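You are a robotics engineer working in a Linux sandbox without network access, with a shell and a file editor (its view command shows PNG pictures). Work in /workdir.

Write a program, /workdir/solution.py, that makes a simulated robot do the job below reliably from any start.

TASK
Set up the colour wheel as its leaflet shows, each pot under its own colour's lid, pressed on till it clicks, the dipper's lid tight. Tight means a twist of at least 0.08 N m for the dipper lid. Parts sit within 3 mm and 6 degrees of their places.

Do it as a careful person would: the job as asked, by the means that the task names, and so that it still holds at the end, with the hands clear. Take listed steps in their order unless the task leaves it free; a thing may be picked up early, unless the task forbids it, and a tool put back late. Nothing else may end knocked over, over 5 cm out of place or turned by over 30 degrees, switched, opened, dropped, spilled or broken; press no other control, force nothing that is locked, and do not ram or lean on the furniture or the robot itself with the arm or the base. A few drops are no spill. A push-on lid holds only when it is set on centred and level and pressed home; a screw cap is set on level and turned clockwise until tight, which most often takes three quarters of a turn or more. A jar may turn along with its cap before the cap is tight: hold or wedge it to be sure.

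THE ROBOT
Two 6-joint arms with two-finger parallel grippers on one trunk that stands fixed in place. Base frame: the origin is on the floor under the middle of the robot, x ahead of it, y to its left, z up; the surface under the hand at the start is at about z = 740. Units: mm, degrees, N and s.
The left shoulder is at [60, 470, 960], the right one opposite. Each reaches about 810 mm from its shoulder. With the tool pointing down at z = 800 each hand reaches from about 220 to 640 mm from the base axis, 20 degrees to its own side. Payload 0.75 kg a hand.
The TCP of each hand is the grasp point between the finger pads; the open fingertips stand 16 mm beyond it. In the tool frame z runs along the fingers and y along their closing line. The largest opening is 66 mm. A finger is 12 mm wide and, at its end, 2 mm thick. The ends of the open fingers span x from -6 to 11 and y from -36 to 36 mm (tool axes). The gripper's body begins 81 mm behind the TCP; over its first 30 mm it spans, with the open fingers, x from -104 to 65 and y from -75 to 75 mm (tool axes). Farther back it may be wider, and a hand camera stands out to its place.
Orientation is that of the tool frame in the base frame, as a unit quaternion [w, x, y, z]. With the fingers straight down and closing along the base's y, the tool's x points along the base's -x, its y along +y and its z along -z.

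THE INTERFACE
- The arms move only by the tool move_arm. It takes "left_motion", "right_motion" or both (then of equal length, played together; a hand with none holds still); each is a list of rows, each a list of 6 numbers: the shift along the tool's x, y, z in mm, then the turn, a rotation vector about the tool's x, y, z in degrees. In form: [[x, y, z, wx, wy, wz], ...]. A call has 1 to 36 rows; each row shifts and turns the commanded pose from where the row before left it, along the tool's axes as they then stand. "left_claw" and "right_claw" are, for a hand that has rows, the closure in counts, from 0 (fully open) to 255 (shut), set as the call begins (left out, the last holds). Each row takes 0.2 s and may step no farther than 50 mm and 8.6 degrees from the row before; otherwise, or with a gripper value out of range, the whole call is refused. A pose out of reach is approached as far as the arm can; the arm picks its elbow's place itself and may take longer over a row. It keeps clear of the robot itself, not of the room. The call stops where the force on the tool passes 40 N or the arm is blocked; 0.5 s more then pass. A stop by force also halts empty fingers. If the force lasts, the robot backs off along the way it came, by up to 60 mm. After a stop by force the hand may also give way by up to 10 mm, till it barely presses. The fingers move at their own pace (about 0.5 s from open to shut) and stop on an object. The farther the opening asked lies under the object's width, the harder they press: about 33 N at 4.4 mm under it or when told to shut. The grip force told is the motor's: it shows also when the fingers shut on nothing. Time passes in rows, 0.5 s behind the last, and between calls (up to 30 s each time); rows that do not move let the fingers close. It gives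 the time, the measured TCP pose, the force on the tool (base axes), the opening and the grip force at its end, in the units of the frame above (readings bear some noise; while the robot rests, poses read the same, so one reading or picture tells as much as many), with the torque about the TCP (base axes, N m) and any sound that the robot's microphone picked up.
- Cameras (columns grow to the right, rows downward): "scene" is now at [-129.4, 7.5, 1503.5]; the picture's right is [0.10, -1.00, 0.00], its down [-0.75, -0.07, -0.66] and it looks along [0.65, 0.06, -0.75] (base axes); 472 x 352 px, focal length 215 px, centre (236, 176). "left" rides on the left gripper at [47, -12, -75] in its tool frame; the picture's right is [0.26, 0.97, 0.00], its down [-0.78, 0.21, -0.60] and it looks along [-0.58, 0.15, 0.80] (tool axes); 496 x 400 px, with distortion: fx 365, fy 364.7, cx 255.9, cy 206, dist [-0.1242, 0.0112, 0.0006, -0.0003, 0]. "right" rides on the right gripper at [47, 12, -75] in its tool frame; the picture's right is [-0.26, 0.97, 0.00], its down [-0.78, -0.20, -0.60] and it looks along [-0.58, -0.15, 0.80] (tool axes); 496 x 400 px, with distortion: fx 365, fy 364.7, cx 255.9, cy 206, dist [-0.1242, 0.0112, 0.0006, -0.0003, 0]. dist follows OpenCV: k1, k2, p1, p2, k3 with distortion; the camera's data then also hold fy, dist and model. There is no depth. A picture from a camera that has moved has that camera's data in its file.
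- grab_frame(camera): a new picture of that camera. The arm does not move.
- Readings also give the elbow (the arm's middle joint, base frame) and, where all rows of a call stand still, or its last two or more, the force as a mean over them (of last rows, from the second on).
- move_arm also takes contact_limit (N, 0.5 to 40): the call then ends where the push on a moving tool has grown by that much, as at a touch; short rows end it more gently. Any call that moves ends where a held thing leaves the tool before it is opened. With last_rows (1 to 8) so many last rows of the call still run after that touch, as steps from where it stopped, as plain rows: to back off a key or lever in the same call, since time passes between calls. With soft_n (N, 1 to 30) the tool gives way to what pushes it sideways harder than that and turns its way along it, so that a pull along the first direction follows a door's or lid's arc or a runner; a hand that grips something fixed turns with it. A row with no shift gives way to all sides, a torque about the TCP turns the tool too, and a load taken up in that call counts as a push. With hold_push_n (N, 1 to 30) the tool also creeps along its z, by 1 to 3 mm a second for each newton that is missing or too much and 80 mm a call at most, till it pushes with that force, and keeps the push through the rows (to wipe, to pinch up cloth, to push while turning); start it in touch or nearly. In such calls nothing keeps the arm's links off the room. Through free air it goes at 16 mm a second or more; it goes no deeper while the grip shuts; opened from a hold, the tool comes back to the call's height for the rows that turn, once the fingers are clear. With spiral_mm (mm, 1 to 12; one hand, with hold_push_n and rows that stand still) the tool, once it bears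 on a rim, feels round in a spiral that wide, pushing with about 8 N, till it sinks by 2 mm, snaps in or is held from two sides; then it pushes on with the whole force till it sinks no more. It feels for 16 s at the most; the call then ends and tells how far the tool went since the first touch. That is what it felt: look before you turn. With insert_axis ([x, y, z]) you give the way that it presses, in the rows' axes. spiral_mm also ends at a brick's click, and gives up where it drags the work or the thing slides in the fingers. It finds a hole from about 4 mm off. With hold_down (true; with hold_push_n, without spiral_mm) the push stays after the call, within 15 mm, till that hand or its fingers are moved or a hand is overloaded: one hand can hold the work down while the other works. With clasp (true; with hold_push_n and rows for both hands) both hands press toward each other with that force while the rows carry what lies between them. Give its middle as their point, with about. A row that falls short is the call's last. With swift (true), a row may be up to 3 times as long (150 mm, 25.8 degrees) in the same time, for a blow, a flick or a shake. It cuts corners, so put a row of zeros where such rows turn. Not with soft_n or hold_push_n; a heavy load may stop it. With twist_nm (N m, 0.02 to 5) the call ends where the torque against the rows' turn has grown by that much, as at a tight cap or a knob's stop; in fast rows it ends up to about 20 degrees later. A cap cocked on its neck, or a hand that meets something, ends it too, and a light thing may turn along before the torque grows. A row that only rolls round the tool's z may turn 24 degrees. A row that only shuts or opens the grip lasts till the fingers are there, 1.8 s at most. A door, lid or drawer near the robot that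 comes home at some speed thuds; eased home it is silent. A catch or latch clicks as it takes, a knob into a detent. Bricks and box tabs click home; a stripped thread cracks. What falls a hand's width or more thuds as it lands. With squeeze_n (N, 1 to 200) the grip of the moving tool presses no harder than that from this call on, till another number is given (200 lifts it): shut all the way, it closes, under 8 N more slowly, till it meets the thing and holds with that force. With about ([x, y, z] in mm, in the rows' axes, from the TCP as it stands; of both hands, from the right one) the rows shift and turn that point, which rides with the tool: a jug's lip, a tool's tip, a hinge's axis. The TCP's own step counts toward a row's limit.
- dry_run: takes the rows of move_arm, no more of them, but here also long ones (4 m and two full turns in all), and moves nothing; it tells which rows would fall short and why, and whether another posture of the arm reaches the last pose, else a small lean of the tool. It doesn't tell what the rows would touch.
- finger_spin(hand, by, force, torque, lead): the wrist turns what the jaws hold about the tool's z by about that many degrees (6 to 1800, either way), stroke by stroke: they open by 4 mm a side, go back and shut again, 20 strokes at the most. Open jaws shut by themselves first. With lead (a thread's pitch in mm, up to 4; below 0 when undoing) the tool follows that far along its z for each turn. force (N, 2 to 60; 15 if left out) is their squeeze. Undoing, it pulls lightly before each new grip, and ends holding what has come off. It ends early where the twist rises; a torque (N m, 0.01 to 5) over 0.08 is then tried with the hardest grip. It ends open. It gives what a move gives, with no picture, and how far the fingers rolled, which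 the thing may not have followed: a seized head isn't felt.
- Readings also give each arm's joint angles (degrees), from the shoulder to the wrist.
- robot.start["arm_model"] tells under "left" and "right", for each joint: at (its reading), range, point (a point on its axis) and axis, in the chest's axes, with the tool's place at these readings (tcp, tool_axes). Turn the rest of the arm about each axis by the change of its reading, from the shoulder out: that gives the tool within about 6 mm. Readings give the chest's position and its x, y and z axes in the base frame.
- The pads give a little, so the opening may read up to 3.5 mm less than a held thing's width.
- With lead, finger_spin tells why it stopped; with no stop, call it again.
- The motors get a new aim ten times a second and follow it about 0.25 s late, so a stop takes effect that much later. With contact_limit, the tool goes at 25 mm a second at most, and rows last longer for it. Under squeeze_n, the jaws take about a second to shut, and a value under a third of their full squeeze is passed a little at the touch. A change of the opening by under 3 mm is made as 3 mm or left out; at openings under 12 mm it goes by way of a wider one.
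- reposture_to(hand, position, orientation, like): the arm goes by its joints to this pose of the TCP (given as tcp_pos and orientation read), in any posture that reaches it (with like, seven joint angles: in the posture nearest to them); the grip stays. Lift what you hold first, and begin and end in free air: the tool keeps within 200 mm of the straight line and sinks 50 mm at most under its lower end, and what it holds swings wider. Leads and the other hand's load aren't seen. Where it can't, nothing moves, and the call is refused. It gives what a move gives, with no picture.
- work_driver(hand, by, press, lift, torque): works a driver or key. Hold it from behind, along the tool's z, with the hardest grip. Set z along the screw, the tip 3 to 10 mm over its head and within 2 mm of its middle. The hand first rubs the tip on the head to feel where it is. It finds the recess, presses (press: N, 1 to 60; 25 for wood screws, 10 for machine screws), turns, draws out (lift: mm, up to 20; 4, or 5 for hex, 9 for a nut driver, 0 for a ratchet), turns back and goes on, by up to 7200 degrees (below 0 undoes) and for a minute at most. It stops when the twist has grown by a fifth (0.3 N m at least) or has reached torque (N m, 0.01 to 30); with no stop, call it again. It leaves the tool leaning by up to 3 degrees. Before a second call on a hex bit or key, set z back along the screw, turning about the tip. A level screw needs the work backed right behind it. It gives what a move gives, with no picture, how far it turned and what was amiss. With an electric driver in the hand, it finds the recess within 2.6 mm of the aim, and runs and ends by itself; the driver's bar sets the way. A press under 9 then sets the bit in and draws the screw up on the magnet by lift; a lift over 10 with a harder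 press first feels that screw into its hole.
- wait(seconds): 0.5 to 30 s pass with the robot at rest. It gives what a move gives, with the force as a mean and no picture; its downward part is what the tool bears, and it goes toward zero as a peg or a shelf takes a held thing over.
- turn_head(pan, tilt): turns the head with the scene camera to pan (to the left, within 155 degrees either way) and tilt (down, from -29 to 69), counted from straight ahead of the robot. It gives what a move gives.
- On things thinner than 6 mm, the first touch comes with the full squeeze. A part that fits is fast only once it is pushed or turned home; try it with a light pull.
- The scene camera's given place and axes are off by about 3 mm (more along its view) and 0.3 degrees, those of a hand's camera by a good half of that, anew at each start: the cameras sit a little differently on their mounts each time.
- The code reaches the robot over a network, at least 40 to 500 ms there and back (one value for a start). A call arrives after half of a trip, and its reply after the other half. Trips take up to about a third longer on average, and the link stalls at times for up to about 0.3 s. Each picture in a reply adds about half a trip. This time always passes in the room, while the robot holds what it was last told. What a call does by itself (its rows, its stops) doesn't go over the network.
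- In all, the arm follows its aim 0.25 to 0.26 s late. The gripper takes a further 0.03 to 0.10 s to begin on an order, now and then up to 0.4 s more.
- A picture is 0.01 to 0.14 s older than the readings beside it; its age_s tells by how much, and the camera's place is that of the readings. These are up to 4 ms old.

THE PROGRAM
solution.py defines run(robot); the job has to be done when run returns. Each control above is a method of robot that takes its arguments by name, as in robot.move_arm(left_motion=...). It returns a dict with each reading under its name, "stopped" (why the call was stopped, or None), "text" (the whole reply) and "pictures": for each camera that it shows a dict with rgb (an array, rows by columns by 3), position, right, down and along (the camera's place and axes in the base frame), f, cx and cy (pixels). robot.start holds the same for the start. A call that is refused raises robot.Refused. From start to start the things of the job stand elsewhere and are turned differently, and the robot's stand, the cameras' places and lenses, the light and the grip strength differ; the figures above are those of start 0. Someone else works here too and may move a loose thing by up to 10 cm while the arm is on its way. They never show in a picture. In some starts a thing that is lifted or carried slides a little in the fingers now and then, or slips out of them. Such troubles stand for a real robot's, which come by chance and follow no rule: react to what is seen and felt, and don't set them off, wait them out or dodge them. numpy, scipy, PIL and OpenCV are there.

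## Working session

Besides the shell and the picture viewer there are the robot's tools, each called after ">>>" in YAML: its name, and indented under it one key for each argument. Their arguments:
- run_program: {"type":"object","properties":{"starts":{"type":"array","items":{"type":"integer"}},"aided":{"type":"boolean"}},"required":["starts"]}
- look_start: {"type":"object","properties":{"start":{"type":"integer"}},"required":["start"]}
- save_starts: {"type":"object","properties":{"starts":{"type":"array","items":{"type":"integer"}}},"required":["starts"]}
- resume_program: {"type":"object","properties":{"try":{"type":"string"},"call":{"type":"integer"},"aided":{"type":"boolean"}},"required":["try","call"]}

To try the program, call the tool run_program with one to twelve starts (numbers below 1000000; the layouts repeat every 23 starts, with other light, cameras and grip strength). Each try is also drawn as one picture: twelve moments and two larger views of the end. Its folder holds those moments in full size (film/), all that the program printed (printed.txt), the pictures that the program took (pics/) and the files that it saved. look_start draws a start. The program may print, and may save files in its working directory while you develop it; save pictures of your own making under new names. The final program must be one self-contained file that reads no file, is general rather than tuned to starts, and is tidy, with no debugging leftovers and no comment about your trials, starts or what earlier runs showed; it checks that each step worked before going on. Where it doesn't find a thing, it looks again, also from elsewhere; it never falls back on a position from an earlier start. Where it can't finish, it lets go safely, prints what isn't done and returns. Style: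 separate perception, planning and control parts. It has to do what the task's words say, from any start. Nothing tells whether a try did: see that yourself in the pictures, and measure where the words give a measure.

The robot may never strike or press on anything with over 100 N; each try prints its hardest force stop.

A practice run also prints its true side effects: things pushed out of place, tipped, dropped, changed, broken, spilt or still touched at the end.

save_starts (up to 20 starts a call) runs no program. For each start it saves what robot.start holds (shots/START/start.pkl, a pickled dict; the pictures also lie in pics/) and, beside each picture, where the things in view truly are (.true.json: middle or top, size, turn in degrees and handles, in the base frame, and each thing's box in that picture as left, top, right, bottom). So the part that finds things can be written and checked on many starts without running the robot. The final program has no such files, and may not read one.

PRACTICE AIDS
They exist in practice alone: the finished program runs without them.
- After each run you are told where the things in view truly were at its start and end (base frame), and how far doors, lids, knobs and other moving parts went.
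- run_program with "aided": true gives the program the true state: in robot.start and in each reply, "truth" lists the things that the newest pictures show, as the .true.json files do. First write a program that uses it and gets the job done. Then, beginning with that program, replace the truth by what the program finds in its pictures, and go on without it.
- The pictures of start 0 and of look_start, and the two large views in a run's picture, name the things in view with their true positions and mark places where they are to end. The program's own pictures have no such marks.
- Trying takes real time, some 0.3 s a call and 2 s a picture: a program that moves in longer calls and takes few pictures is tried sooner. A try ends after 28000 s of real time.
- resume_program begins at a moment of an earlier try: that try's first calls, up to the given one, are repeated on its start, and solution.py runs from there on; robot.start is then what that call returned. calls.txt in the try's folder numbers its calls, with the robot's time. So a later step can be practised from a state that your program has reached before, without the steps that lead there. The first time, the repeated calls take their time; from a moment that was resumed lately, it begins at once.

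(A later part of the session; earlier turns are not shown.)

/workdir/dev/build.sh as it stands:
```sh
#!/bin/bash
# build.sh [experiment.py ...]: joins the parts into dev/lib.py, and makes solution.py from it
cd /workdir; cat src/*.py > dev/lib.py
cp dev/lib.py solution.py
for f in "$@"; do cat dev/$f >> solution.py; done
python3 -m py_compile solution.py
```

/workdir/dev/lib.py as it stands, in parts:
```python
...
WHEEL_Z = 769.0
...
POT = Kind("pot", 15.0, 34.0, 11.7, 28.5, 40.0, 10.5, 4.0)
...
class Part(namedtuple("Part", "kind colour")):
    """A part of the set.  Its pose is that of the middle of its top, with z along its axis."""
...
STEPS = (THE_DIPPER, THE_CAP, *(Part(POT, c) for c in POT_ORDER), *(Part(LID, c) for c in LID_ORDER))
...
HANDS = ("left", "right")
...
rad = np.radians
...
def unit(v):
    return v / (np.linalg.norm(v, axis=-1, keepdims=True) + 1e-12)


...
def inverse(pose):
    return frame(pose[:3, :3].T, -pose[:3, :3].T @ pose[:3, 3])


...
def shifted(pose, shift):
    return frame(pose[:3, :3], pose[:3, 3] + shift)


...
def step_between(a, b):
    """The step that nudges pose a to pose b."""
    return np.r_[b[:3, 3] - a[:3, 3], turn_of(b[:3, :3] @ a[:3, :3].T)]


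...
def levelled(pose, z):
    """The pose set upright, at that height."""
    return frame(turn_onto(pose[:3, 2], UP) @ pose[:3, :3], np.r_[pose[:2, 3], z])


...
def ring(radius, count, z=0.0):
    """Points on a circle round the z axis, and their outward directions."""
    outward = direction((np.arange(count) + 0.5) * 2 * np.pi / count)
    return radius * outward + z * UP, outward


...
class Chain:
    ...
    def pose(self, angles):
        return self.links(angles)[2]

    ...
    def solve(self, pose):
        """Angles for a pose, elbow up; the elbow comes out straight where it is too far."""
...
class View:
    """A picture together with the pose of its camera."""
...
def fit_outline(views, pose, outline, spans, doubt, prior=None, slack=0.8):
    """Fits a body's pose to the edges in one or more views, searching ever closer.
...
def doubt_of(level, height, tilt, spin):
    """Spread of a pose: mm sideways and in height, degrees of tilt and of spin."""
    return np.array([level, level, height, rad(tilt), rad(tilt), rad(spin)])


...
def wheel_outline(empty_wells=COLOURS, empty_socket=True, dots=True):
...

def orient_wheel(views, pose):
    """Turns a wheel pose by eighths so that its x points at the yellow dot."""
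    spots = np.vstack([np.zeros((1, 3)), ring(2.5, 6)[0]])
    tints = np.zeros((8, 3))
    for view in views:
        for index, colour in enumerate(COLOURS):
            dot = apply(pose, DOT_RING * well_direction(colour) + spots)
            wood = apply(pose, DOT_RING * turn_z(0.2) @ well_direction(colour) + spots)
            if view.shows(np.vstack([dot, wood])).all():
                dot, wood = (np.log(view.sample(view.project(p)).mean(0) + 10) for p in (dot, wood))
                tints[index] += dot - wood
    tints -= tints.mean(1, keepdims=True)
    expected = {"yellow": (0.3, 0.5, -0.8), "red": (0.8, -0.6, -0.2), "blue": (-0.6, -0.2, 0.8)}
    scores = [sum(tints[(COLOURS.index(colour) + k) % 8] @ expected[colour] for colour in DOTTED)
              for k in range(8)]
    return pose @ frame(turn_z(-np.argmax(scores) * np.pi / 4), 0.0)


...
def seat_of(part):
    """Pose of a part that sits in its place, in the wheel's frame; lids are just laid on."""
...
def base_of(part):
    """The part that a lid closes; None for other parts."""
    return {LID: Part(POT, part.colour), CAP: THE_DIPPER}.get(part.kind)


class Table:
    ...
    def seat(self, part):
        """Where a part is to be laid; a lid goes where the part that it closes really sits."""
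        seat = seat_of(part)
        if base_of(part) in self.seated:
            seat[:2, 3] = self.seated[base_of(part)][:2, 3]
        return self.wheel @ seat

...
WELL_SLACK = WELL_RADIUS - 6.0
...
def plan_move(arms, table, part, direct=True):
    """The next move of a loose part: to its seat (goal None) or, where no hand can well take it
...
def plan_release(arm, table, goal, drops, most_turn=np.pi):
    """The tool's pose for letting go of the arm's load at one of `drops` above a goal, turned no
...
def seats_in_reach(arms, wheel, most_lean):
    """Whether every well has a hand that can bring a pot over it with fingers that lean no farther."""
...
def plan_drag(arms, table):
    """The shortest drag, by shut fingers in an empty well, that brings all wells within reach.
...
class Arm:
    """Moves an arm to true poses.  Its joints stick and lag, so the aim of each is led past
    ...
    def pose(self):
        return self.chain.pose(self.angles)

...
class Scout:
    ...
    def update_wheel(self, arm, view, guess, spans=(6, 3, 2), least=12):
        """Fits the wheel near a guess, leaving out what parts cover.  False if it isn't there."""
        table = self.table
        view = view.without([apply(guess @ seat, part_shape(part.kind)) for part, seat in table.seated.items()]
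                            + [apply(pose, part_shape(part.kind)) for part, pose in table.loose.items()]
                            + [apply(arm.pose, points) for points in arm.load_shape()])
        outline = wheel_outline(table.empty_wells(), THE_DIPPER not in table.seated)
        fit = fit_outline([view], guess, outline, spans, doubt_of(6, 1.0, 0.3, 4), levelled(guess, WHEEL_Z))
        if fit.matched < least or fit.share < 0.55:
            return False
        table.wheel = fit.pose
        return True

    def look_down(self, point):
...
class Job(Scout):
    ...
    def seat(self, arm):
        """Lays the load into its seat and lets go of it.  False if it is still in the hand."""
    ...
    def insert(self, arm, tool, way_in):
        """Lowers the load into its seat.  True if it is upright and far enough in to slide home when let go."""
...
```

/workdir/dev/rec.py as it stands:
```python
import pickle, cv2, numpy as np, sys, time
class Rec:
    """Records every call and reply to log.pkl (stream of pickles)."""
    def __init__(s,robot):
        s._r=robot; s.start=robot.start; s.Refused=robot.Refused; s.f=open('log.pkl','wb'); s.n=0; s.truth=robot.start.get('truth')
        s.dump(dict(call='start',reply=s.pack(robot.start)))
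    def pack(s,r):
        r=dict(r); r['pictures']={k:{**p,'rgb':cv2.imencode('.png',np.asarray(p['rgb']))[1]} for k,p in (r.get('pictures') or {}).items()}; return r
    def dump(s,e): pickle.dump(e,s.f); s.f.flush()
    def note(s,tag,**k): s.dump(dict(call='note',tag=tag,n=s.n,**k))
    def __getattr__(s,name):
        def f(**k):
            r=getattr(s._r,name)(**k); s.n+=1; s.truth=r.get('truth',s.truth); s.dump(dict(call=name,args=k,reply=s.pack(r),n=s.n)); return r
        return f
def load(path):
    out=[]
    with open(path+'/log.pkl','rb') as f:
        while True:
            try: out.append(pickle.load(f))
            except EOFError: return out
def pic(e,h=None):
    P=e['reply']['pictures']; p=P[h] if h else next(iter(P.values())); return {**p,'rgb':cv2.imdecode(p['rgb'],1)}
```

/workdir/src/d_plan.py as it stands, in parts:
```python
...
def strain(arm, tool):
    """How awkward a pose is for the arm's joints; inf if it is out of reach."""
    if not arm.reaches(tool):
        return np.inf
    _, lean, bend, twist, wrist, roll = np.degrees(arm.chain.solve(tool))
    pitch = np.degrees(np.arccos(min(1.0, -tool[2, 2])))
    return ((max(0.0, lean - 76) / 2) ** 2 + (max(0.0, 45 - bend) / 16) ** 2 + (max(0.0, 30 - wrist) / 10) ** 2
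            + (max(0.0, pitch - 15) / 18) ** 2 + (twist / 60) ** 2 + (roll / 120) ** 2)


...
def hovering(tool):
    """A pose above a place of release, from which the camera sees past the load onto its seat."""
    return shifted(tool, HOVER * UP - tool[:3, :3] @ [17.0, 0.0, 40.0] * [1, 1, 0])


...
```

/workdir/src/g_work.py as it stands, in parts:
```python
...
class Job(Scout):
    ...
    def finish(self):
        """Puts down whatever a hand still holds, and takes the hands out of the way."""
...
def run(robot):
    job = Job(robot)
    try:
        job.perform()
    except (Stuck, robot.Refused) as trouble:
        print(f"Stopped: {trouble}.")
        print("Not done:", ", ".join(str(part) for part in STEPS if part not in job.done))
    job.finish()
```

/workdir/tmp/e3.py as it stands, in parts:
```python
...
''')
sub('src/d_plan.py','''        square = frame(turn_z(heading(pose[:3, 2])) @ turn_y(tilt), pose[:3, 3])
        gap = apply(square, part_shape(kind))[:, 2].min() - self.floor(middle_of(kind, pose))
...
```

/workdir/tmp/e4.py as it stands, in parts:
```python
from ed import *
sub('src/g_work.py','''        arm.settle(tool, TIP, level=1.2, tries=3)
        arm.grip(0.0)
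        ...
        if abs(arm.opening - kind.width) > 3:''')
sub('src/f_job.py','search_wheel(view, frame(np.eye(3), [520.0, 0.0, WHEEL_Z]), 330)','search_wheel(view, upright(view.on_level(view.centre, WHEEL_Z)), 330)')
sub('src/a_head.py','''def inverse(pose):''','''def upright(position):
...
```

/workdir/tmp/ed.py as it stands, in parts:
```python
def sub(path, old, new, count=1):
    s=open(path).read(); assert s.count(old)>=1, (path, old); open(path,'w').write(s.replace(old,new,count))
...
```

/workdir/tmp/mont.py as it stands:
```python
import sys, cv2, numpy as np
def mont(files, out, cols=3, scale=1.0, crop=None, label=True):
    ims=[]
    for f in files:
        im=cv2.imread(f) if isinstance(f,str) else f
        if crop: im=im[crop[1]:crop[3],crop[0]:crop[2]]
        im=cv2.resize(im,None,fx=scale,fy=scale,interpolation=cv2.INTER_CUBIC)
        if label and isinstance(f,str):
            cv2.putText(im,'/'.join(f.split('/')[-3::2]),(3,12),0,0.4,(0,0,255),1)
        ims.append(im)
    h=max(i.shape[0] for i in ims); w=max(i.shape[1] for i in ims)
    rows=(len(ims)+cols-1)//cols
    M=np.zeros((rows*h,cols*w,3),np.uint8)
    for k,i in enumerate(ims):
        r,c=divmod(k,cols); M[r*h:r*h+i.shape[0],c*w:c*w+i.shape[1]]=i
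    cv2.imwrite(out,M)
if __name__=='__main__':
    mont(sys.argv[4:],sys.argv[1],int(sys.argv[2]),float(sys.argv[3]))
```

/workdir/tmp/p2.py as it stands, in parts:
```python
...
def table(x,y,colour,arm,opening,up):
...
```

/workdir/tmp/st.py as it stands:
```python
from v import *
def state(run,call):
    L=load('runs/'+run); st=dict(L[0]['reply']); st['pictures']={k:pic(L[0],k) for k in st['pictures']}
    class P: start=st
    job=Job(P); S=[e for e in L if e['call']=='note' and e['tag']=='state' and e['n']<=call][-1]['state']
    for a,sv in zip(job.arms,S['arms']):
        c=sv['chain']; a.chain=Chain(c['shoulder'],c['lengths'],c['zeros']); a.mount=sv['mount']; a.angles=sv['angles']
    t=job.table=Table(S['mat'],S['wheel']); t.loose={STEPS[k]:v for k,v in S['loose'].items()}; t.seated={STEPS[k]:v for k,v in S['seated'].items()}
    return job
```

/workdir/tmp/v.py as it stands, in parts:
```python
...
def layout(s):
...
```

```bash
cd /workdir && cat > tmp/c6.py <<'E'
from v import *
import pickle,glob
def views(f):
    for d in pickle.load(open(f,'rb')):
        v=View.__new__(View); v.__dict__.update(d['view']); v.image=cv2.imdecode(v.image,1).astype(np.float32); v.open=cv2.imdecode(v.open,0).astype(np.float32)/255
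        yield d,v
if __name__=='__main__':
  for f in sorted(glob.glob('tmp/uw_*.pkl')):
    shares=[]
    for d,v in views(f):
        if d['caller']=='find_wheel': continue
        o=wheel_outline(d['wells'],d['socket']); g=d['guess']; D=doubt_of(6,1,.3,4); P=levelled(g,WHEEL_Z)
        f0=fit_outline([v],g,o,d['spans'],D,P)
        fs=[fit_outline([v],shifted(g,off),o,(12,6,3,2),D,P) for off in ring(7,6)[0]]
        b=max(fs,key=lambda f:f.matched)
        shares.append(round(f0.share,2))
        dd=np.linalg.norm(b.pose[:3,3]-f0.pose[:3,3])
        if f0.share<0.7 or (b.matched>f0.matched*1.08 and dd>1):
            print(f[7:-4],d['n'],d['caller'],d['load'],'%.0f'%d['bend'],'%d/%d'%(f0.matched,f0.in_view),step_between(g,f0.pose)[:3].round(1),'->','%d/%d'%(b.matched,b.in_view),step_between(g,b.pose)[:3].round(1),np.degrees(step_between(g,b.pose)[5]).round(1))
    print(f,np.percentile(shares,[0,10,25,50,90]))
E
python3 tmp/c6.py
```

```text
037_start115 115 check_seat dipper 41 72/113 [-0.1 -0.1 -0.6] -> 77/113 [ 0.2  0.  -0.5] -0.0
037_start115 252 check_seat red pot 25 53/87 [-0.6  0.3  0.3] -> 50/86 [-0.3  0.3  0.2] -0.4
tmp/uw_037_start115.pkl [0.61 0.75 0.79 0.85 0.97]
037_start116 309 check_seat orange pot 30 31/48 [ 0.5 -0.4 -0.2] -> 22/52 [-0.7 -1.5  0.1] -2.5
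037_start116 454 check_seat blue pot 41 59/88 [ 0.9 -0.3 -1.5] -> 46/90 [ 1.5 -0.7 -1.3] 0.3
tmp/uw_037_start116.pkl [0.65 0.74 0.79 0.85 0.96]
037_start117 234 check_seat red pot 29 47/83 [-0.1  0.4  0. ] -> 46/83 [0.  0.4 0. ] -0.2
tmp/uw_037_start117.pkl [0.57 0.73 0.81 0.86 0.95]
037_start120 99 check_seat dipper 32 85/132 [-0.3  0.6 -0.4] -> 86/131 [ 0.2  0.7 -0.8] 0.1
037_start120 435 check_seat blue pot 38 36/95 [-0.9  0.1 -1.5] -> 42/83 [-2.8 -0.3 -0.9] -1.0
tmp/uw_037_start120.pkl [0.38 0.72 0.76 0.85 1.  ]
037_start122 463 inspect None 32 46/78 [-1.3  0.8 -0.7] -> 47/77 [-1.5  1.1 -0.4] -0.3
037_start122 476 check_seat blue pot 37 76/116 [ 0.8 -0.7 -0.5] -> 75/116 [ 0.8 -0.7 -0.6] 0.6
037_start122 500 check_seat purple pot 33 16/34 [ 0.5 -0.8  0.6] -> 20/34 [ 0.5 -1.1  0.6] 0.3
tmp/uw_037_start122.pkl [0.47 0.71 0.77 0.85 0.96]
037_start126 467 check_seat yellow pot 17 9/67 [ 0.4 -1.9 -0.2] -> 51/80 [ 5.1 -6.8  0.3] 0.4
037_start126 473 check_seat yellow pot 18 14/86 [ 1.5 -4.8 -0.3] -> 68/97 [ 4.6 -7.9  0.2] -0.2
037_start126 492 check_seat yellow pot 15 12/82 [-0.  -4.6 -0.1] -> 59/94 [ 4.4 -9.1  0.2] -0.0
037_start126 498 check_seat yellow pot 18 13/95 [ 1.  -3.4 -0.5] -> 77/107 [ 3.5 -7.   0.8] -0.3
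037_start126 541 check_seat yellow pot 18 17/81 [ 1.3 -4.6 -0.1] -> 62/89 [ 3.5 -6.8  0.4] -0.4
037_start126 547 check_seat yellow pot 17 7/79 [ 0.2 -3.6 -0.1] -> 65/93 [ 4.7 -8.   0.4] -0.5
037_start126 571 check_seat yellow pot 20 14/83 [ 1.8 -4.2  0. ] -> 69/92 [ 4.4 -6.3  0.3] -0.4
037_start126 577 check_seat yellow pot 17 11/82 [ 0.9 -3.8 -0.3] -> 62/94 [ 4.6 -8.3  0.5] -0.4
037_start126 616 check_seat yellow pot 20 16/70 [ 0.2 -2.4 -0.4] -> 57/80 [ 2.9 -5.4  0.1] -0.4
037_start126 622 check_seat yellow pot 17 10/75 [ 0.7 -2.9 -0. ] -> 64/92 [ 5.  -7.6  0.5] -0.3
037_start126 644 check_seat yellow pot 17 7/76 [ 0.5 -3.4 -0.1] -> 66/90 [ 4.8 -8.3  0.5] -0.3
037_start126 650 check_seat yellow pot 16 9/84 [-1.  -2.2 -0.1] -> 70/104 [ 4.4 -8.7  0.3] -0.4
037_start126 688 check_seat yellow pot 17 10/71 [ 0.4 -4.2 -0.1] -> 60/85 [ 4.1 -8.   0.1] -0.2
037_start126 711 check_seat yellow pot 19 12/77 [ 0.8 -3.8 -0. ] -> 62/89 [ 4.  -6.3  0.2] -0.7
037_start126 717 check_seat yellow pot 11 8/82 [-1.3 -2.5 -0.2] -> 12/81 [-4.2 -3.9 -0.2] 0.2
037_start126 741 check_seat yellow pot 19 18/75 [ 1.2 -4.3 -0.3] -> 62/86 [ 3.6 -7.   0.2] -0.5
037_start126 747 check_seat yellow pot 17 12/89 [ 1.1 -4.9 -0.2] -> 74/102 [ 4.1 -7.7  0.5] -0.1
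037_start126 790 check_seat yellow pot 18 19/82 [ 0.7 -4.4  0. ] -> 63/90 [ 3.6 -6.3  0.2] -0.4
037_start126 796 check_seat yellow pot 16 7/74 [-0.1 -2.  -0.1] -> 62/87 [ 4.4 -8.7  0.5] -0.3
037_start126 817 check_seat yellow pot 19 9/78 [ 1.4 -4.2 -0.1] -> 68/86 [ 4.3 -7.2  0.4] -0.3
037_start126 823 check_seat yellow pot 17 12/78 [ 1.  -4.7 -0.3] -> 67/87 [ 4.1 -8.   0.1] -0.4
037_start126 863 check_seat yellow pot 16 7/71 [ 0.  -2.8 -0.2] -> 45/82 [ 5.4 -9.5  0.3] 2.0
037_start126 885 check_seat yellow pot 17 9/71 [ 0.1 -3.4 -0.3] -> 58/87 [ 4.4 -8.3  0.3] -0.4
037_start126 891 check_seat yellow pot 15 9/79 [-1.2 -3.4 -0. ] -> 62/98 [ 4.9 -9.5  0.3] -0.1
037_start126 914 check_seat yellow pot 15 10/80 [-0.4 -3.4 -0.1] -> 44/86 [  5.3 -10.3   0.4] 0.9
037_start126 937 check_seat yellow pot 18 17/79 [ 2.  -5.  -0.1] -> 65/93 [ 4.3 -6.9  0.3] -0.4
037_start126 943 check_seat yellow pot 14 7/75 [ 0.5 -3.2 -0.1] -> 50/84 [  5.1 -10.1   0.6] 2.7
037_start126 961 check_seat yellow pot 14 11/91 [ 0.4 -3.4 -0.1] -> 49/103 [  5.1 -10.    0.6] 1.1
037_start126 967 check_seat yellow pot 14 9/89 [ 0.9 -4.  -0.1] -> 76/106 [  5.3 -10.    0.7] -0.3
037_start126 1011 check_seat yellow pot 19 19/74 [ 1.5 -2.9 -0.3] -> 59/81 [ 4.1 -5.8  0.4] -0.5
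037_start126 1017 check_seat yellow pot 15 6/85 [ 0.6 -2.5 -0.4] -> 49/99 [ 5.9 -9.8  0.4] 1.0
037_start126 1142 check_seat teal pot 43 44/76 [-0.9  0.7  0.5] -> 41/81 [ 0.2  0.1 -0. ] 0.4
037_start126 1162 inspect None 50 52/79 [ 0.6 -0.3  0.1] -> 54/80 [ 1.  -0.4 -0.1] 0.1
037_start126 1175 check_seat blue pot 38 80/119 [-0.1  0.4 -1.1] -> 73/119 [-0.5  0.7 -1.3] 0.9
tmp/uw_037_start126.pkl [0.07 0.1  0.14 0.72 0.94]
037_start128 130 check_seat dipper 26 62/91 [ 1.2 -1.1  0.1] -> 65/93 [ 1.4 -1.1 -0. ] 0.1
037_start128 492 check_seat green pot 34 21/33 [ 0.7 -1.2  0.4] -> 22/34 [ 0.5 -1.   0.5] -1.7
037_start128 522 check_seat teal pot 40 35/60 [ 0.2 -0.2 -0.3] -> 35/60 [ 0.3 -0.2 -0.3] 0.4
037_start128 541 inspect None 46 42/64 [-0.2  0.2 -0.2] -> 43/65 [-0.4  0.2 -0.1] -0.2
037_start128 599 check_seat blue pot 35 67/101 [-0.2 -0.  -0.4] -> 68/101 [-0.1 -0.1 -0.4] 0.7
037_start128 621 check_seat purple pot 36 30/43 [-0.4  0.3  0.1] -> 31/43 [-0.5  0.5  0.1] 0.2
tmp/uw_037_start128.pkl [0.58 0.68 0.77 0.87 0.98]
037_start133 444 check_seat teal pot 28 38/58 [ 1.4 -0.8  0.2] -> 36/60 [ 1.8 -1.  -0.1] 0.4
037_start133 470 check_seat blue pot 41 75/109 [ 0.9  0.  -1. ] -> 79/111 [ 0.9 -0.1 -1. ] 0.4
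tmp/uw_037_start133.pkl [0.66 0.74 0.77 0.87 0.96]
037_start137 126 check_seat dipper 47 75/118 [-0.4  0.2 -0.4] -> 75/116 [ 0.1  0.2 -0.6] -0.3
037_start137 464 check_seat green pot 41 21/41 [ 0.4 -2.3  0.4] -> 30/38 [-2.6 -0.7 -0.2] -0.5
037_start137 498 check_seat teal pot 44 19/30 [-1.4 -0.9  0.1] -> 24/31 [-1.2 -0.8  0. ] -2.4
037_start137 565 inspect None 74 47/71 [0.8 0.  0. ] -> 46/71 [0.7 0.  0.1] 0.3
tmp/uw_037_start137.pkl [0.51 0.74 0.78 0.82 0.97]
```

```bash
cd /workdir && cat tmp/ed.py && python3 - <<'E'
import sys; sys.path.insert(0,'tmp')
from ed import *
sub('src/f_job.py','''        fit = fit_outline([view], guess, outline, spans, doubt_of(6, 1.0, 0.3, 4), levelled(guess, WHEEL_Z))
        if fit.matched < least or fit.share < 0.55:
            return False
        table.wheel = fit.pose
        return True
''','''        if (pose := recognise_wheel(view, guess, outline, spans, least)) is not None:
            table.wheel = pose
        return pose is not None
''')
sub('src/b_view.py','''def orient_wheel(views, pose):''','''def recognise_wheel(view, guess, outline, spans, least):
    """The wheel's pose near a guess, where at least so many points of its outline match; None if it
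    isn't there.  It is also sought up to a centimetre off, where a match has to be a clear one."""
    doubt, prior = doubt_of(6, 1.0, 0.3, 4), levelled(guess, WHEEL_Z)
    fit = fit_outline([view], guess, outline, spans, doubt, prior)
    if fit.share < 0.55:
        fits = [fit_outline([view], shifted(guess, step), outline, (12, 6, 3, 2), doubt, prior)
                for step in ring(7.0, 6)[0]]
        fit, least = max(fits, key=lambda fit: fit.matched), max(least, 40)
    return fit.pose if fit.matched >= least and fit.share >= 0.55 else None


def orient_wheel(views, pose):''')
E
dev/build.sh hook.py; ls shots | tr '\n' ' '; cat > tmp/p9.py <<'E'
from v import *
import lib,pickle
variant=sys.argv[1]
_strain=lib.strain
def strain2(arm,tool):
    c=_strain(arm,tool)
    return c+(max(0.0,26-np.degrees(arm.chain.solve(tool)[2]))/4)**2 if np.isfinite(c) else c
if variant=='b': lib.strain=strain2
for s in range(23):
    class P: start=pickle.load(open('shots/%d/start.pkl'%s,'rb'))
    arms=[Arm(P,h) for h in HANDS]; t=layout(s); txt=[]; n=0
    if not seats_in_reach(arms,t.wheel,rad(36)):
        d=plan_drag(arms,t); t.wheel=shifted(t.wheel,d.shift-WELL_SLACK*unit(d.shift)); txt.append('drag')
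    for part in STEPS:
        if part not in t.loose: t.seated[part]=seat_of(part); continue
        for k in range(4):
            m=plan_move(arms,t,part); n+=1
            if m.arm is None: txt.append('NONE '+str(part)); break
            lean=np.degrees(np.arccos(-m.grasp[2,2])); b0=np.degrees(m.arm.chain.solve(t.loose[part]@m.grasp)[2])
            if m.goal is None:
                a=m.arm; a.load=part; a.held=inverse(m.grasp); pose=t.loose.pop(part)
                tool=plan_release(a,t,t.seat(part),(-1.0,) if base_of(part) else (1.0,3.5,6.0)); a.load=None
                b1=np.degrees(a.chain.solve(tool)[2]) if tool is not None else -1
                if min(b0,b1)<25 or lean>32: txt.append('%s:%.0f(%.0f>%.0f)'%(str(part)[:3]+str(part)[-3],lean,b0,b1))
                break
            if b0<25: txt.append('%s:%.0f(%.0f>rest)'%(str(part)[:3]+str(part)[-3],lean,b0))
            t.loose[part]=m.goal
        t.loose.pop(part,None); t.seated[part]=seat_of(part)
    print(s,n,' '.join(txt),flush=True)
E
(timeout 560 python3 tmp/p9.py a > tmp/o1.txt 2>&1 & timeout 560 python3 tmp/p9.py b > tmp/o2.txt 2>&1; wait); paste -d'\n' tmp/o1.txt tmp/o2.txt
```

```text
def sub(path, old, new, count=1):
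    s=open(path).read(); assert s.count(old)>=1, (path, old); open(path,'w').write(s.replace(old,new,count))
def between(path, start, end, new):
    s=open(path).read(); a=s.index(start); b=s.index(end,a) if end else len(s); open(path,'w').write(s[:a]+new+s[b:])
0 1 10 11 12 13 14 15 16 17 18 19 2 20 21 22 3 4 5 6 7 8 9 0 18 
0 18 
1 18 
1 18 
2 16 
2 16 
3 18 
3 18 
4 20 
4 20 
5 19 
5 19 
6 20 
6 20 
7 16 dipp:27(84>24) blup:27(86>24)
7 16 dipp:27(84>24) blup:27(86>24)
8 21 
8 21 
9 24 dipp:27(90>24) teap:27(80>23) blup:27(73>25) teal:27(92>25)
9 24 dipp:27(90>24) teap:27(80>23) blup:27(73>25) teal:27(92>25)
10 20 
10 20 
11 19 
11 19 
12 19 
12 19 
13 22 pinp:31(24>66)
13 22 pinp:31(24>66)
14 19 
14 19 
15 19 
15 19 
16 17 
16 17 
17 18 NONE purple lid
17 18 NONE purple lid
18 17 
18 17 
19 20 
19 20 
20 21 
20 21 
21 19 yelp:27(95>24) teap:27(108>24)
21 19 
22 22 
22 22 
```

```bash
cd /workdir && python3 - <<'E'
import sys; sys.path.insert(0,'tmp')
from ed import *
sub('src/d_plan.py','''    """How awkward a pose is for the arm's joints; inf if it is out of reach."""''','''    """How awkward a pose is for the arm's joints; inf if it is out of reach.  A nearly straight
    elbow counts extra, for there the readings are least to be trusted."""''')
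sub('src/d_plan.py','''    return ((max(0.0, lean - 76) / 2) ** 2 + (max(0.0, 45 - bend) / 16) ** 2 + (max(0.0, 30 - wrist) / 10) ** 2
            + (max(0.0, pitch - 15) / 18) ** 2 + (twist / 60) ** 2 + (roll / 120) ** 2)''','''    excesses = ((lean - 76) / 2, (45 - bend) / 16, (27 - bend) / 4, (30 - wrist) / 10, (pitch - 15) / 18)
    return sum(max(0.0, excess) ** 2 for excess in excesses) + (twist / 60) ** 2 + (roll / 120) ** 2''')
E
dev/build.sh hook.py; cat > tmp/c7.py <<'E'
from st import *
job=state('037_start126',455); t=job.table; part=Part(POT,'yellow')
m=plan_move(job.arms,t,part); a=m.arm; print(a.hand,m.cost,np.degrees(np.arccos(-m.grasp[2,2])))
a.load=part; a.held=inverse(m.grasp); t.loose.pop(part)
tool=plan_release(a,t,t.seat(part),(1.0,3.5,6.0)); print(np.degrees(a.chain.solve(tool)),np.degrees(a.chain.solve(hovering(tool))))
E
python3 tmp/c7.py; grep -n "locate_foot\|recognise dipper \|find_pose dipper\|plan dipper\|traces" runs/037_start121/trace.txt | cut -c1-170 | head -40;  grep -n "locate_foot\|recognise dipper \|find_pose dipper\|plan dipper\|traces" runs/037_start125/trace.txt | cut -c1-170 | head -40
```

```text
right 5.247350256418694 27.00000000000001
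[ 42.92  77.61  22.96 -11.85  55.36   8.83] [ 42.97  73.3   23.24 -11.62  59.37   8.42]
9:  84    < recognise dipper [569.7 234.8 801.5]<0.0@-167 = [569.2 235.  801.5]<0.0@-145
10:  90    < recognise dipper [569.2 235.  801.5]<0.0@-145 = [569.7 234.4 801.4]<0.0@-62
11:  90    < recognise dipper [569.2 235.  801.5]<0.0@-145 = [569.7 234.5 801.4]<0.0@-29
12:  90    < recognise dipper [569.2 235.  801.5]<0.0@-145 = [569.7 234.2 801.4]<0.0@47
14:  90    < locate_foot  = True
16:  90    plan dipper [569.7 234.2 801.4]<0.0@47 Move(4.0 L lean 8 goal [343.5 -20.5 789.5]<0.0@0)
17:  92    < recognise dipper [569.7 234.2 801.4]<0.0@47 = [570.1 234.7 801.2]<0.1@41
21:  98     < recognise dipper [351.  -28.  831.8]<0.7@-103 = [351.3 -28.6 831.6]<0.7@-115
29: 108    < recognise dipper [345.2 -22.  789.5]<0.0@0 = [344.8 -19.  789.5]<0.0@63
30: 114    < recognise dipper [344.8 -19.  789.5]<0.0@63 = [344.4 -18.9 789.3]<0.0@-8
31: 114    < recognise dipper [344.8 -19.  789.5]<0.0@63 = None
32: 114    < recognise dipper [344.8 -19.  789.5]<0.0@63 = None
33: 114    < locate_foot  = False
34: 114    traces 2
35: 120    < find_pose dipper [350.  -23.6 763. ] = None
36: 128    < find_pose dipper [362.    6.4 763. ] = None
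37: 130    < recognise dipper [344.8 -19.  789.5]<0.0@63 = None
38: 138    < recognise dipper [344.8 -19.  789.5]<0.0@63 = None
39: 138    < recognise dipper [344.8 -19.  789.5]<0.0@63 = None
40: 138    < recognise dipper [344.8 -19.  789.5]<0.0@63 = None
41: 138    < locate_foot  = False
42: 138    traces 2
43: 144    < find_pose dipper [484.8  -5.9 775. ] = None
44: 150    < find_pose dipper [ 506.8 -135.9  792. ] = [ 500.3 -139.4  776.4]<51.0@-170
45: 154    < recognise dipper [278.4  19.6 789.5]<0.0@67 = [278.4  19.6 789.5]<0.0@68
46: 160    < recognise dipper [278.4  19.6 789.5]<0.0@68 = [278.4  19.6 789.2]<0.1@-76
47: 160    < recognise dipper [278.4  19.6 789.5]<0.0@68 = [278.4  19.6 789.4]<0.0@53
48: 160    < recognise dipper [278.4  19.6 789.5]<0.0@68 = [278.   19.9 789.2]<0.1@15
50: 160    < locate_foot  = True
52: 160    plan dipper [278.   19.9 789.2]<0.1@15 Move(0.0 R lean 8 goal None)
53: 165    < recognise dipper [278.   19.9 789.2]<0.1@15 = [277.8  20.5 789.1]<0.1@14
57: 173     < recognise dipper [ 515.4 -130.4  848.4]<0.7@-10 = [ 515.4 -130.5  847.3]<1.1@30
69: 186   < recognise dipper [ 508.9 -139.5  805.8]<0.1@130 [3.  3.  3.  0.1 0.1 0. ] = [ 508.7 -139.5  805.3]<0.6@-96
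72: 194   < find_pose dipper [ 508.7 -139.2  780.6] = [ 508.3 -139.6  806.1]<0.0@68
73: 194   < recognise dipper [ 508.3 -139.6  806.1]<0.0@68 = [ 508.4 -139.6  806. ]<0.0@80
74: 194   < recognise dipper [ 508.3 -139.6  806.1]<0.0@68 = [ 508.4 -139.6  806. ]<0.0@25
75: 194   < recognise dipper [ 508.3 -139.6  806.1]<0.0@68 = [ 508.2 -139.6  806. ]<0.0@34
77: 194   < locate_foot  = True
83: 197    < recognise dipper lid [ 616.7 -463.4  764.2]<0.1@-159 = [ 616.8 -463.8  764.3]<0.1@-159
85: 197    plan dipper lid [ 616.8 -463.8  764.3]<0.1@-159 Move(0.0 R lean 8 goal None)
9:  84    < recognise dipper [633.  132.9 801.5]<0.0@148 = [633.  133.3 801.4]<0.0@30
10:  90    < recognise dipper [633.  133.3 801.4]<0.0@30 = [632.5 134.1 801.3]<0.0@92
11:  90    < recognise dipper [633.  133.3 801.4]<0.0@30 = [632.7 133.2 801.3]<0.0@-3
12:  90    < recognise dipper [633.  133.3 801.4]<0.0@30 = [633.2 132.9 801.3]<0.1@34
14:  90    < locate_foot  = True
16:  90    plan dipper [633.2 132.9 801.3]<0.1@34 Move(5.4 L lean 27 goal [344.5 -12.  789.5]<0.0@0)
17:  92    < recognise dipper [633.2 132.9 801.3]<0.1@34 = [631.8 133.7 800.9]<0.1@19
21:  98     < recognise dipper [345.2  -6.  831.9]<0.4@-123 = [346.1  -8.4 831.7]<0.4@178
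29: 107    < recognise dipper [345.2 -11.2 789.5]<0.0@0 = [349.9 -12.  789.5]<0.0@129
30: 116    < recognise dipper [349.9 -12.  789.5]<0.0@129 = [348.9 -11.7 789.3]<0.0@13
31: 116    < recognise dipper [349.9 -12.  789.5]<0.0@129 = None
32: 116    < recognise dipper [349.9 -12.  789.5]<0.0@129 = None
33: 116    < locate_foot  = False
34: 116    traces 2
35: 122    < find_pose dipper [354.6  -6.7 763. ] = None
36: 130    < find_pose dipper [360.6  -6.7 763. ] = None
37: 134    < recognise dipper [349.9 -12.  789.5]<0.0@129 = None
38: 142    < recognise dipper [349.9 -12.  789.5]<0.0@129 = None
39: 142    < recognise dipper [349.9 -12.  789.5]<0.0@129 = None
40: 142    < recognise dipper [349.9 -12.  789.5]<0.0@129 = None
41: 142    < locate_foot  = False
42: 142    traces 2
43: 148    < find_pose dipper [505.7 -93.3 792. ] = [500.6 -94.3 777.2]<41.3@-158
44: 156    < find_pose dipper [507.7 -97.3 792. ] = [501.7 -94.5 775.6]<36.1@-161
45: 160    < recognise dipper [320.9  72.6 789.5]<0.0@101 = [322.   71.9 789.5]<0.0@37
46: 166    < recognise dipper [322.   71.9 789.5]<0.0@37 = [321.3  72.6 789. ]<0.1@-69
47: 166    < recognise dipper [322.   71.9 789.5]<0.0@37 = [321.1  72.6 789.2]<0.1@-41
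48: 166    < recognise dipper [322.   71.9 789.5]<0.0@37 = [321.6  72.6 789. ]<0.1@5
50: 166    < locate_foot  = True
52: 166    plan dipper [321.6  72.6 789. ]<0.1@5 Move(0.0 R lean 16 goal None)
53: 171    < recognise dipper [321.6  72.6 789. ]<0.1@5 = [321.5  72.9 789.1]<0.1@-27
57: 177     < recognise dipper [510.4 -88.7 846.9]<0.8@12 = [510.6 -88.8 847.6]<1.1@1
69: 190   < recognise dipper [509.4 -92.7 805.8]<0.1@-155 [3.  3.  3.  0.1 0.1 0. ] = [509.  -92.7 805.1]<0.8@-148
72: 198   < find_pose dipper [509.3 -92.5 780.4] = [507.9 -93.  806.1]<0.2@-55
73: 198   < recognise dipper [507.9 -93.  806.1]<0.2@-55 = [507.9 -93.1 806. ]<0.2@-50
74: 198   < recognise dipper [507.9 -93.  806.1]<0.2@-55 = [508.  -92.9 805.9]<0.2@-53
75: 198   < recognise dipper [507.9 -93.  806.1]<0.2@-55 = [507.9 -92.9 805.9]<0.2@-49
77: 198   < locate_foot  = True
83: 201    < recognise dipper lid [ 555.4 -420.5  764.2]<0.7@170 = [ 554.5 -421.9  764.2]<0.7@170
85: 201    plan dipper lid [ 554.5 -421.9  764.2]<0.7@170 Move(0.0 R lean 8 goal None)
```

```bash
cd /workdir && sed -i 's|(27 - bend) / 4|(28 - bend) / 3|' src/d_plan.py && dev/build.sh hook.py && python3 tmp/c7.py && timeout 500 python3 tmp/p9.py a; cat src/a_head.py | sed -n 1,150p; cat src/c_tumbled.py
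```

```text
right 5.5732517757734845 31.000000000000007
[ 44.87  74.67  29.7  -21.15  49.92  25.65] [ 45.09  69.25  32.04 -20.63  52.94  24.92]
0 18 
1 18 
2 16 
3 18 
4 20 
5 19 
6 20 
7 17 blup:27(86>24)
8 21 
9 25 teal:27(92>25)
10 20 
11 19 
12 19 
13 23 
14 19 
15 19 
16 17 
17 18 NONE purple lid
18 17 
19 20 
20 21 
21 19 
22 22 
"""Sets up the colour wheel: dipper, dipper lid, eight paint pots and their lids.

Perception finds the wheel and the parts with the cameras and calibrates both arms on the
wheel.  Planning chooses arms, grasps and resting places.  Control moves the soft arms by
their joints.  The job at the end strings these together and checks every step.

Lengths are in mm and angles in radians, unless a name or a comment says degrees.
Poses are 4x4 matrices in the base frame.
"""
import copy
from collections import namedtuple
from contextlib import suppress
from functools import lru_cache

import cv2
import numpy as np
from scipy.ndimage import gaussian_filter1d, maximum_filter1d
from scipy.optimize import least_squares
from scipy.spatial.transform import Rotation

# ======================================================================================
# The set, its leaflet and the robot's hand
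# ======================================================================================

# The leaflet's view from above: colours clockwise from the well with the yellow dot.
COLOURS = ("yellow", "orange", "red", "pink", "purple", "blue", "teal", "green")
DOTTED = ("yellow", "red", "blue")
POT_ORDER = ("pink", "red", "orange", "yellow", "green", "teal", "blue", "purple")
LID_ORDER = ("green", "teal", "blue", "purple", "pink", "red", "orange", "yellow")

TABLE_Z = 740.0
MAT_Z = 752.0
MAT_HALF = np.array([160.0, 400.0])
WHEEL_Z = 769.0
WHEEL_RADIUS = 102.2
WELL_RING = 68.0
WELL_RADIUS = 16.5
WELL_DEPTH = 12.0
SOCKET_APOTHEM = 24.7
DOT_RING = 93.5
DOT_RADIUS = 6.0

# A kind of part: its greatest radius, its height, the radius of its top face, its width in the
# grip, the jaws' opening round it, and where it is pinched (below its top, behind the fingertips).
Kind = namedtuple("Kind", "name radius height face width opening depth inset")
POT = Kind("pot", 15.0, 34.0, 11.7, 28.5, 40.0, 10.5, 4.0)
LID = Kind("lid", 16.5, 10.0, 12.6, 31.5, 43.0, 6.5, 0.0)
DIPPER = Kind("dipper", 26.5, 49.5, 19.8, 43.3, 57.0, 16.0, 4.0)
CAP = Kind("dipper lid", 24.0, 12.0, 24.0, 47.9, 61.0, 6.5, 0.0)
NECK_RADIUS, NECK_HEIGHT = 13.3, 5.6
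HOLLOW_RADIUS = 13.6
PAINT_RADIUS, PAINT_DEPTH = 13.6, 32.0
RIM_RADII, SHOULDER_DEPTH = (19.1, 20.45), 7.6
HEX_APOTHEM, HEX_HEIGHTS = 23.0, (2.5, 14.5)


class Part(namedtuple("Part", "kind colour")):
    """A part of the set.  Its pose is that of the middle of its top, with z along its axis."""

    def __str__(self):
        return f"{self.colour} {self.kind.name}".strip()


THE_DIPPER, THE_CAP = Part(DIPPER, ""), Part(CAP, "")
STEPS = (THE_DIPPER, THE_CAP, *(Part(POT, c) for c in POT_ORDER), *(Part(LID, c) for c in LID_ORDER))

# How far a lid's top stands above what it closes when it is laid on, and the dipper's when it is screwed home.
LID_LAID, CAP_LAID, CAP_HOME = 5.4, 8.7, 4.5

HANDS = ("left", "right")
STAND_FRONT, STAND_TOP = 182.0, 832.0
FULL_OPENING = 66.0
# Outline of a finger as (x, distance out from its pad, z) in the tool frame.
FINGER_TIP = np.array([[-1.7, 0.07, 16.55], [8.2, 0.07, 16.55]])
FINGER_BACK = np.array([[-2.22, 0.07, 15.0], [-20.23, 5.1, -35.0]])
FINGER_FRONT = np.array([[8.22, 3.03, 15.0], [13.3, 13.72, -10.0]])
TIP = np.array([3.2, 0.0, 16.5])


# ======================================================================================
# Geometry
# ======================================================================================

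UP = np.array([0.0, 0.0, 1.0])
rad = np.radians
TIPPED = rad(12)


def unit(v):
    return v / (np.linalg.norm(v, axis=-1, keepdims=True) + 1e-12)


def wrap(angle, period=2 * np.pi):
    return (angle + period / 2) % period - period / 2


def turn(vector):
    """Rotation matrix of a rotation vector."""
    return cv2.Rodrigues(np.asarray(vector, float).reshape(3))[0]


def turn_of(matrix):
    """Rotation vector of a rotation matrix."""
    return Rotation.from_matrix(matrix).as_rotvec()


def turn_y(angle):
    c, s = np.cos(angle), np.sin(angle)
    return np.array([[c, 0.0, s], [0.0, 1.0, 0.0], [-s, 0.0, c]])


def turn_z(angle):
    c, s = np.cos(angle), np.sin(angle)
    return np.array([[c, -s, 0.0], [s, c, 0.0], [0.0, 0.0, 1.0]])


def turn_onto(a, b):
    """The least rotation that takes direction a to direction b."""
    return turn(unit(np.cross(a, b)) * angle_between(a, b))


def angle_between(a, b):
    return np.arctan2(np.linalg.norm(np.cross(a, b)), np.dot(a, b))


def nearest_rotation(matrix):
    u, _, vt = np.linalg.svd(matrix)
    return u @ vt


def heading(v):
    return np.arctan2(v[1], v[0])


def direction(angle):
    """Level unit vector(s) with that heading."""
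    return np.stack([np.cos(angle), np.sin(angle), np.zeros_like(angle, float)], -1)


def frame(rotation, position):
    pose = np.eye(4)
    pose[:3, :3] = rotation
    pose[:3, 3] = position
    return pose


def upright(position):
    return frame(np.eye(3), position)




# ======================================================================================
# Perception: a part that may rest in any way
# ======================================================================================

AXES = np.vstack([UP, -UP, *(np.sin(tilt) * ring(1.0, round(24 * np.sin(tilt)))[0] + np.cos(tilt) * UP
                             for tilt in rad(np.arange(15, 166, 15)))])


def edge_support(view, edges, outline, pose, shifts):
    """How well a view's edges run along a posed outline, summed over it, for each of some shifts in pixels."""
    pixels, ahead = (view.project(apply(pose, outline.points + step * outline.along)) for step in (0.0, 0.1))
    across = (unit(ahead - pixels) @ [1, -1j]) ** 2
    weights = np.c_[across.real, across.imag].ravel().astype(np.float32)
    return view.sample(np.float32(pixels) + np.float32(shifts)[:, None], edges).reshape(len(shifts), -1) @ weights


def likely_poses(views, kind, middles, axes, offsets):
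    """For each of some middles and axes of a part, the pose at one of the offsets that the edges in the
    views support best; the likeliest first."""
    fields = [cv2.GaussianBlur(np.dstack([field.real, field.imag]).astype(np.float32), (0, 0), 1.5)
              for field in (edge_field(view.image, view.open) for view in views)]
    found = []
    for middle in middles:
        shifts = [view.project(middle + offsets) - view.project(middle) for view in views]
        for axis in axes:
            pose = stance(middle + kind.height / 2 * axis, axis)
            outlines = [OUTLINES[kind](view, pose) for view in views]
            support = sum(edge_support(view, edges, outline, pose, shift)
                          for view, edges, outline, shift in zip(views, fields, outlines, shifts))
            found.append((np.max(support) / (sum(len(outline.points) for outline in outlines) + 20),
                          shifted(pose, offsets[np.argmax(support)])))
    return [pose for _, pose in sorted(found, key=lambda one: -one[0])]


def skin(kind):
    """Patches on a pot or on either kind of lid: their points, their normals and whether they are coloured or white."""
    def top(radius, coloured):
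        return ring(radius, 12)[0], UP, coloured

    def bottom(radius, coloured):
        return ring(radius, 12, -min(kind.height, PAINT_DEPTH))[0], -UP, coloured

    return {LID: (top(4, True), top(9, True), top(14.5, False), (*ring(LID.radius, 24, -5.0), False),
                  bottom(4, False), bottom(9, False), bottom(15, False)),
            POT: (top(4, True), top(8, True), (*ring(NECK_RADIUS, 36, -3.0), False),
                  (*ring(PAINT_RADIUS, 24, -10.0), True), (*ring(PAINT_RADIUS, 24, -19.0), True),
                  bottom(7, True), bottom(12.5, True)),
            CAP: (top(8, True), top(20, True), (*ring(CAP.radius, 12, -6.0), True),
                  bottom(8, True), bottom(20, True))}[kind]


def like_part(part, hsv, strictness=0.0):
    """Which pixels have a part's own colour, judged with a strictness from 0 to 1."""
    hue, saturation, value = np.moveaxis(hsv, -1, 0)
    if part is THE_CAP:
        return value < 120 - 60 * strictness
    return (saturation > 0.15 + 0.5 * strictness) & (colour_index(hue) == COLOURS.index(part.colour))


def like_white(hsv, strictness=0.0):
    return (hsv[..., 1] < 0.3) & (hsv[..., 2] > 80 + 160 * strictness)


def colour_share(views, part, pose):
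    """The share of a part's surface that shows its colour, or white, where it should."""
    if part is THE_DIPPER:
        return 1.0
    right = []
    for view in views:
        eye = apply(inverse(pose), view.eye)
        for points, normals, coloured in skin(part.kind):
            shown = points[(unit(eye - points) * normals).sum(1) > 0.5]
            for hsv in map(hsv_of, colours_at(view, pose, shown) if len(shown) else ()):
                right.append(like_part(part, hsv) if coloured else like_white(hsv))
    return np.sum(right) / (len(right) + 1)


def hollowness(view, pose):
    """How much darker than the rest the darkest part is of the dipper lid's end that faces a camera."""
    end = -CAP.height * (facing(view, pose)[1] < 0)
    shades = colours_at(view, pose, np.vstack([ring(radius, 24, end)[0] for radius in (6.0, 11.0, 15.0, 18.0)]))
    return np.ptp(np.log(np.percentile(shades.mean(1), (8, 60)) + 5)) if len(shades) > 10 else 0.0


def right_way_round(views, pose):
    """The pose of the dipper's lid, whose outline is the same either way up, with its hollow end below its top."""
    rises = [facing(view, pose)[1] for view in views]
    votes = sum(rise * np.sign(0.3 - hollowness(view, pose)) for view, rise in zip(views, rises))
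    return pose if votes > 0 else pose @ upside_down(CAP)


def find_pose(views, part, middle):
    """The pose of a part whose middle is within about 20 mm of a point and which may be turned any way;
    None if the views agree on none."""
    def merit(fit):
        return fit.matched * fit.share * colour_share(views, part, fit.pose) ** 2

    def fits_near(centre, axes, reach, pitch, spans):
        level = square_grid(reach, pitch).reshape(-1, 3)
        offsets = np.vstack([level + rise * UP for rise in np.arange(-reach, reach + 1, pitch)])
        axes = [axis for axis in axes if kind is not DIPPER or axis[2] > -0.3]
        fits = [fit_outline(views, guess, OUTLINES[kind], spans, doubt_of(4, 4, 10, 10), slack=1.2)
                for rank, guess in enumerate(likely_poses(views, kind, [centre], axes, offsets))
                if rank < 14 or abs(guess[2, 2]) > 0.99]
        return sorted(fits, key=merit, reverse=True)

    def refined(rough):
        axes = [UP, -UP, rough.pose[:3, 2], *unit(ring(0.2, 8, 1.0)[0]) @ rough.pose[:3, :3].T]
        return max(rough, fits_near(middle_of(kind, rough.pose), axes, 9, 1.0, (4, 3, 2))[0], key=merit)

    kind = part.kind
    fit = max(map(refined, fits_near(middle, AXES, 21, 3.0, (8, 5, 3, 2))[:3]), key=merit)
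    least_share = 0.48 if tilt_of(fit.pose) > TIPPED else 0.6
    if fit.matched < 60 or fit.share < least_share or colour_share(views, part, fit.pose) < 0.62:
        return None
    return right_way_round(views, fit.pose) if kind is CAP else fit.pose


def traces_of(view, table, part):
    """Points at which a view shows something that may be a part, turned any way."""
    if part is THE_DIPPER:
        middles = view.on_level(view.centre, MAT_Z) + square_grid(120, 40.0).reshape(-1, 3)
        middles[:, 2] = table.floor(middles) + HEX_APOTHEM
        offsets = square_grid(20, 2.0).reshape(-1, 3)
        poses = likely_poses([view], DIPPER, middles[table.holds(middles)], ring(1.0, 36)[0], offsets)
        return [middle_of(DIPPER, pose) for pose in poses[:2]]
    hsv = cv2.cvtColor(cv2.GaussianBlur(view.image, (0, 0), 0.7), cv2.COLOR_RGB2HSV)
    areas = np.array([0.6, 6.0]) * part.kind.radius ** 2
    pixels = patches(view, [like_part(part, hsv, strictness) for strictness in np.linspace(1, 0, 5)], areas, WHEEL_Z)
    if part.kind is LID:
        others = [apply(pose, part_shape(other.kind)) for other, pose in table.poses().items() if other != part]
        whites = [like_white(hsv, strictness) for strictness in np.linspace(1, 0, 9)]
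        pixels += patches(view.without(others), whites, areas, WHEEL_Z)
    return [point for pixel in pixels if table.holds(point := standing_at(view, table, pixel, part.kind.radius))]
```

```bash
cd /workdir && python3 - <<'E'
import sys; sys.path.insert(0,'tmp')
from ed import *
sub('src/g_work.py','''        print("Not done:", ", ".join(str(part) for part in STEPS if part not in job.done))
    job.finish()''','''        print("Not done:", ", ".join(str(part) for part in STEPS if part not in job.done))
    finally:
        job.finish()''')
E
dev/build.sh hook.py; python3 -c "import ast;ast.parse(open('solution.py').read())"; df -h /workdir | tail -1; du -sh runs
```

```text
/dev/vda        252G   12G   70G  15% /
9.2G	runs
```

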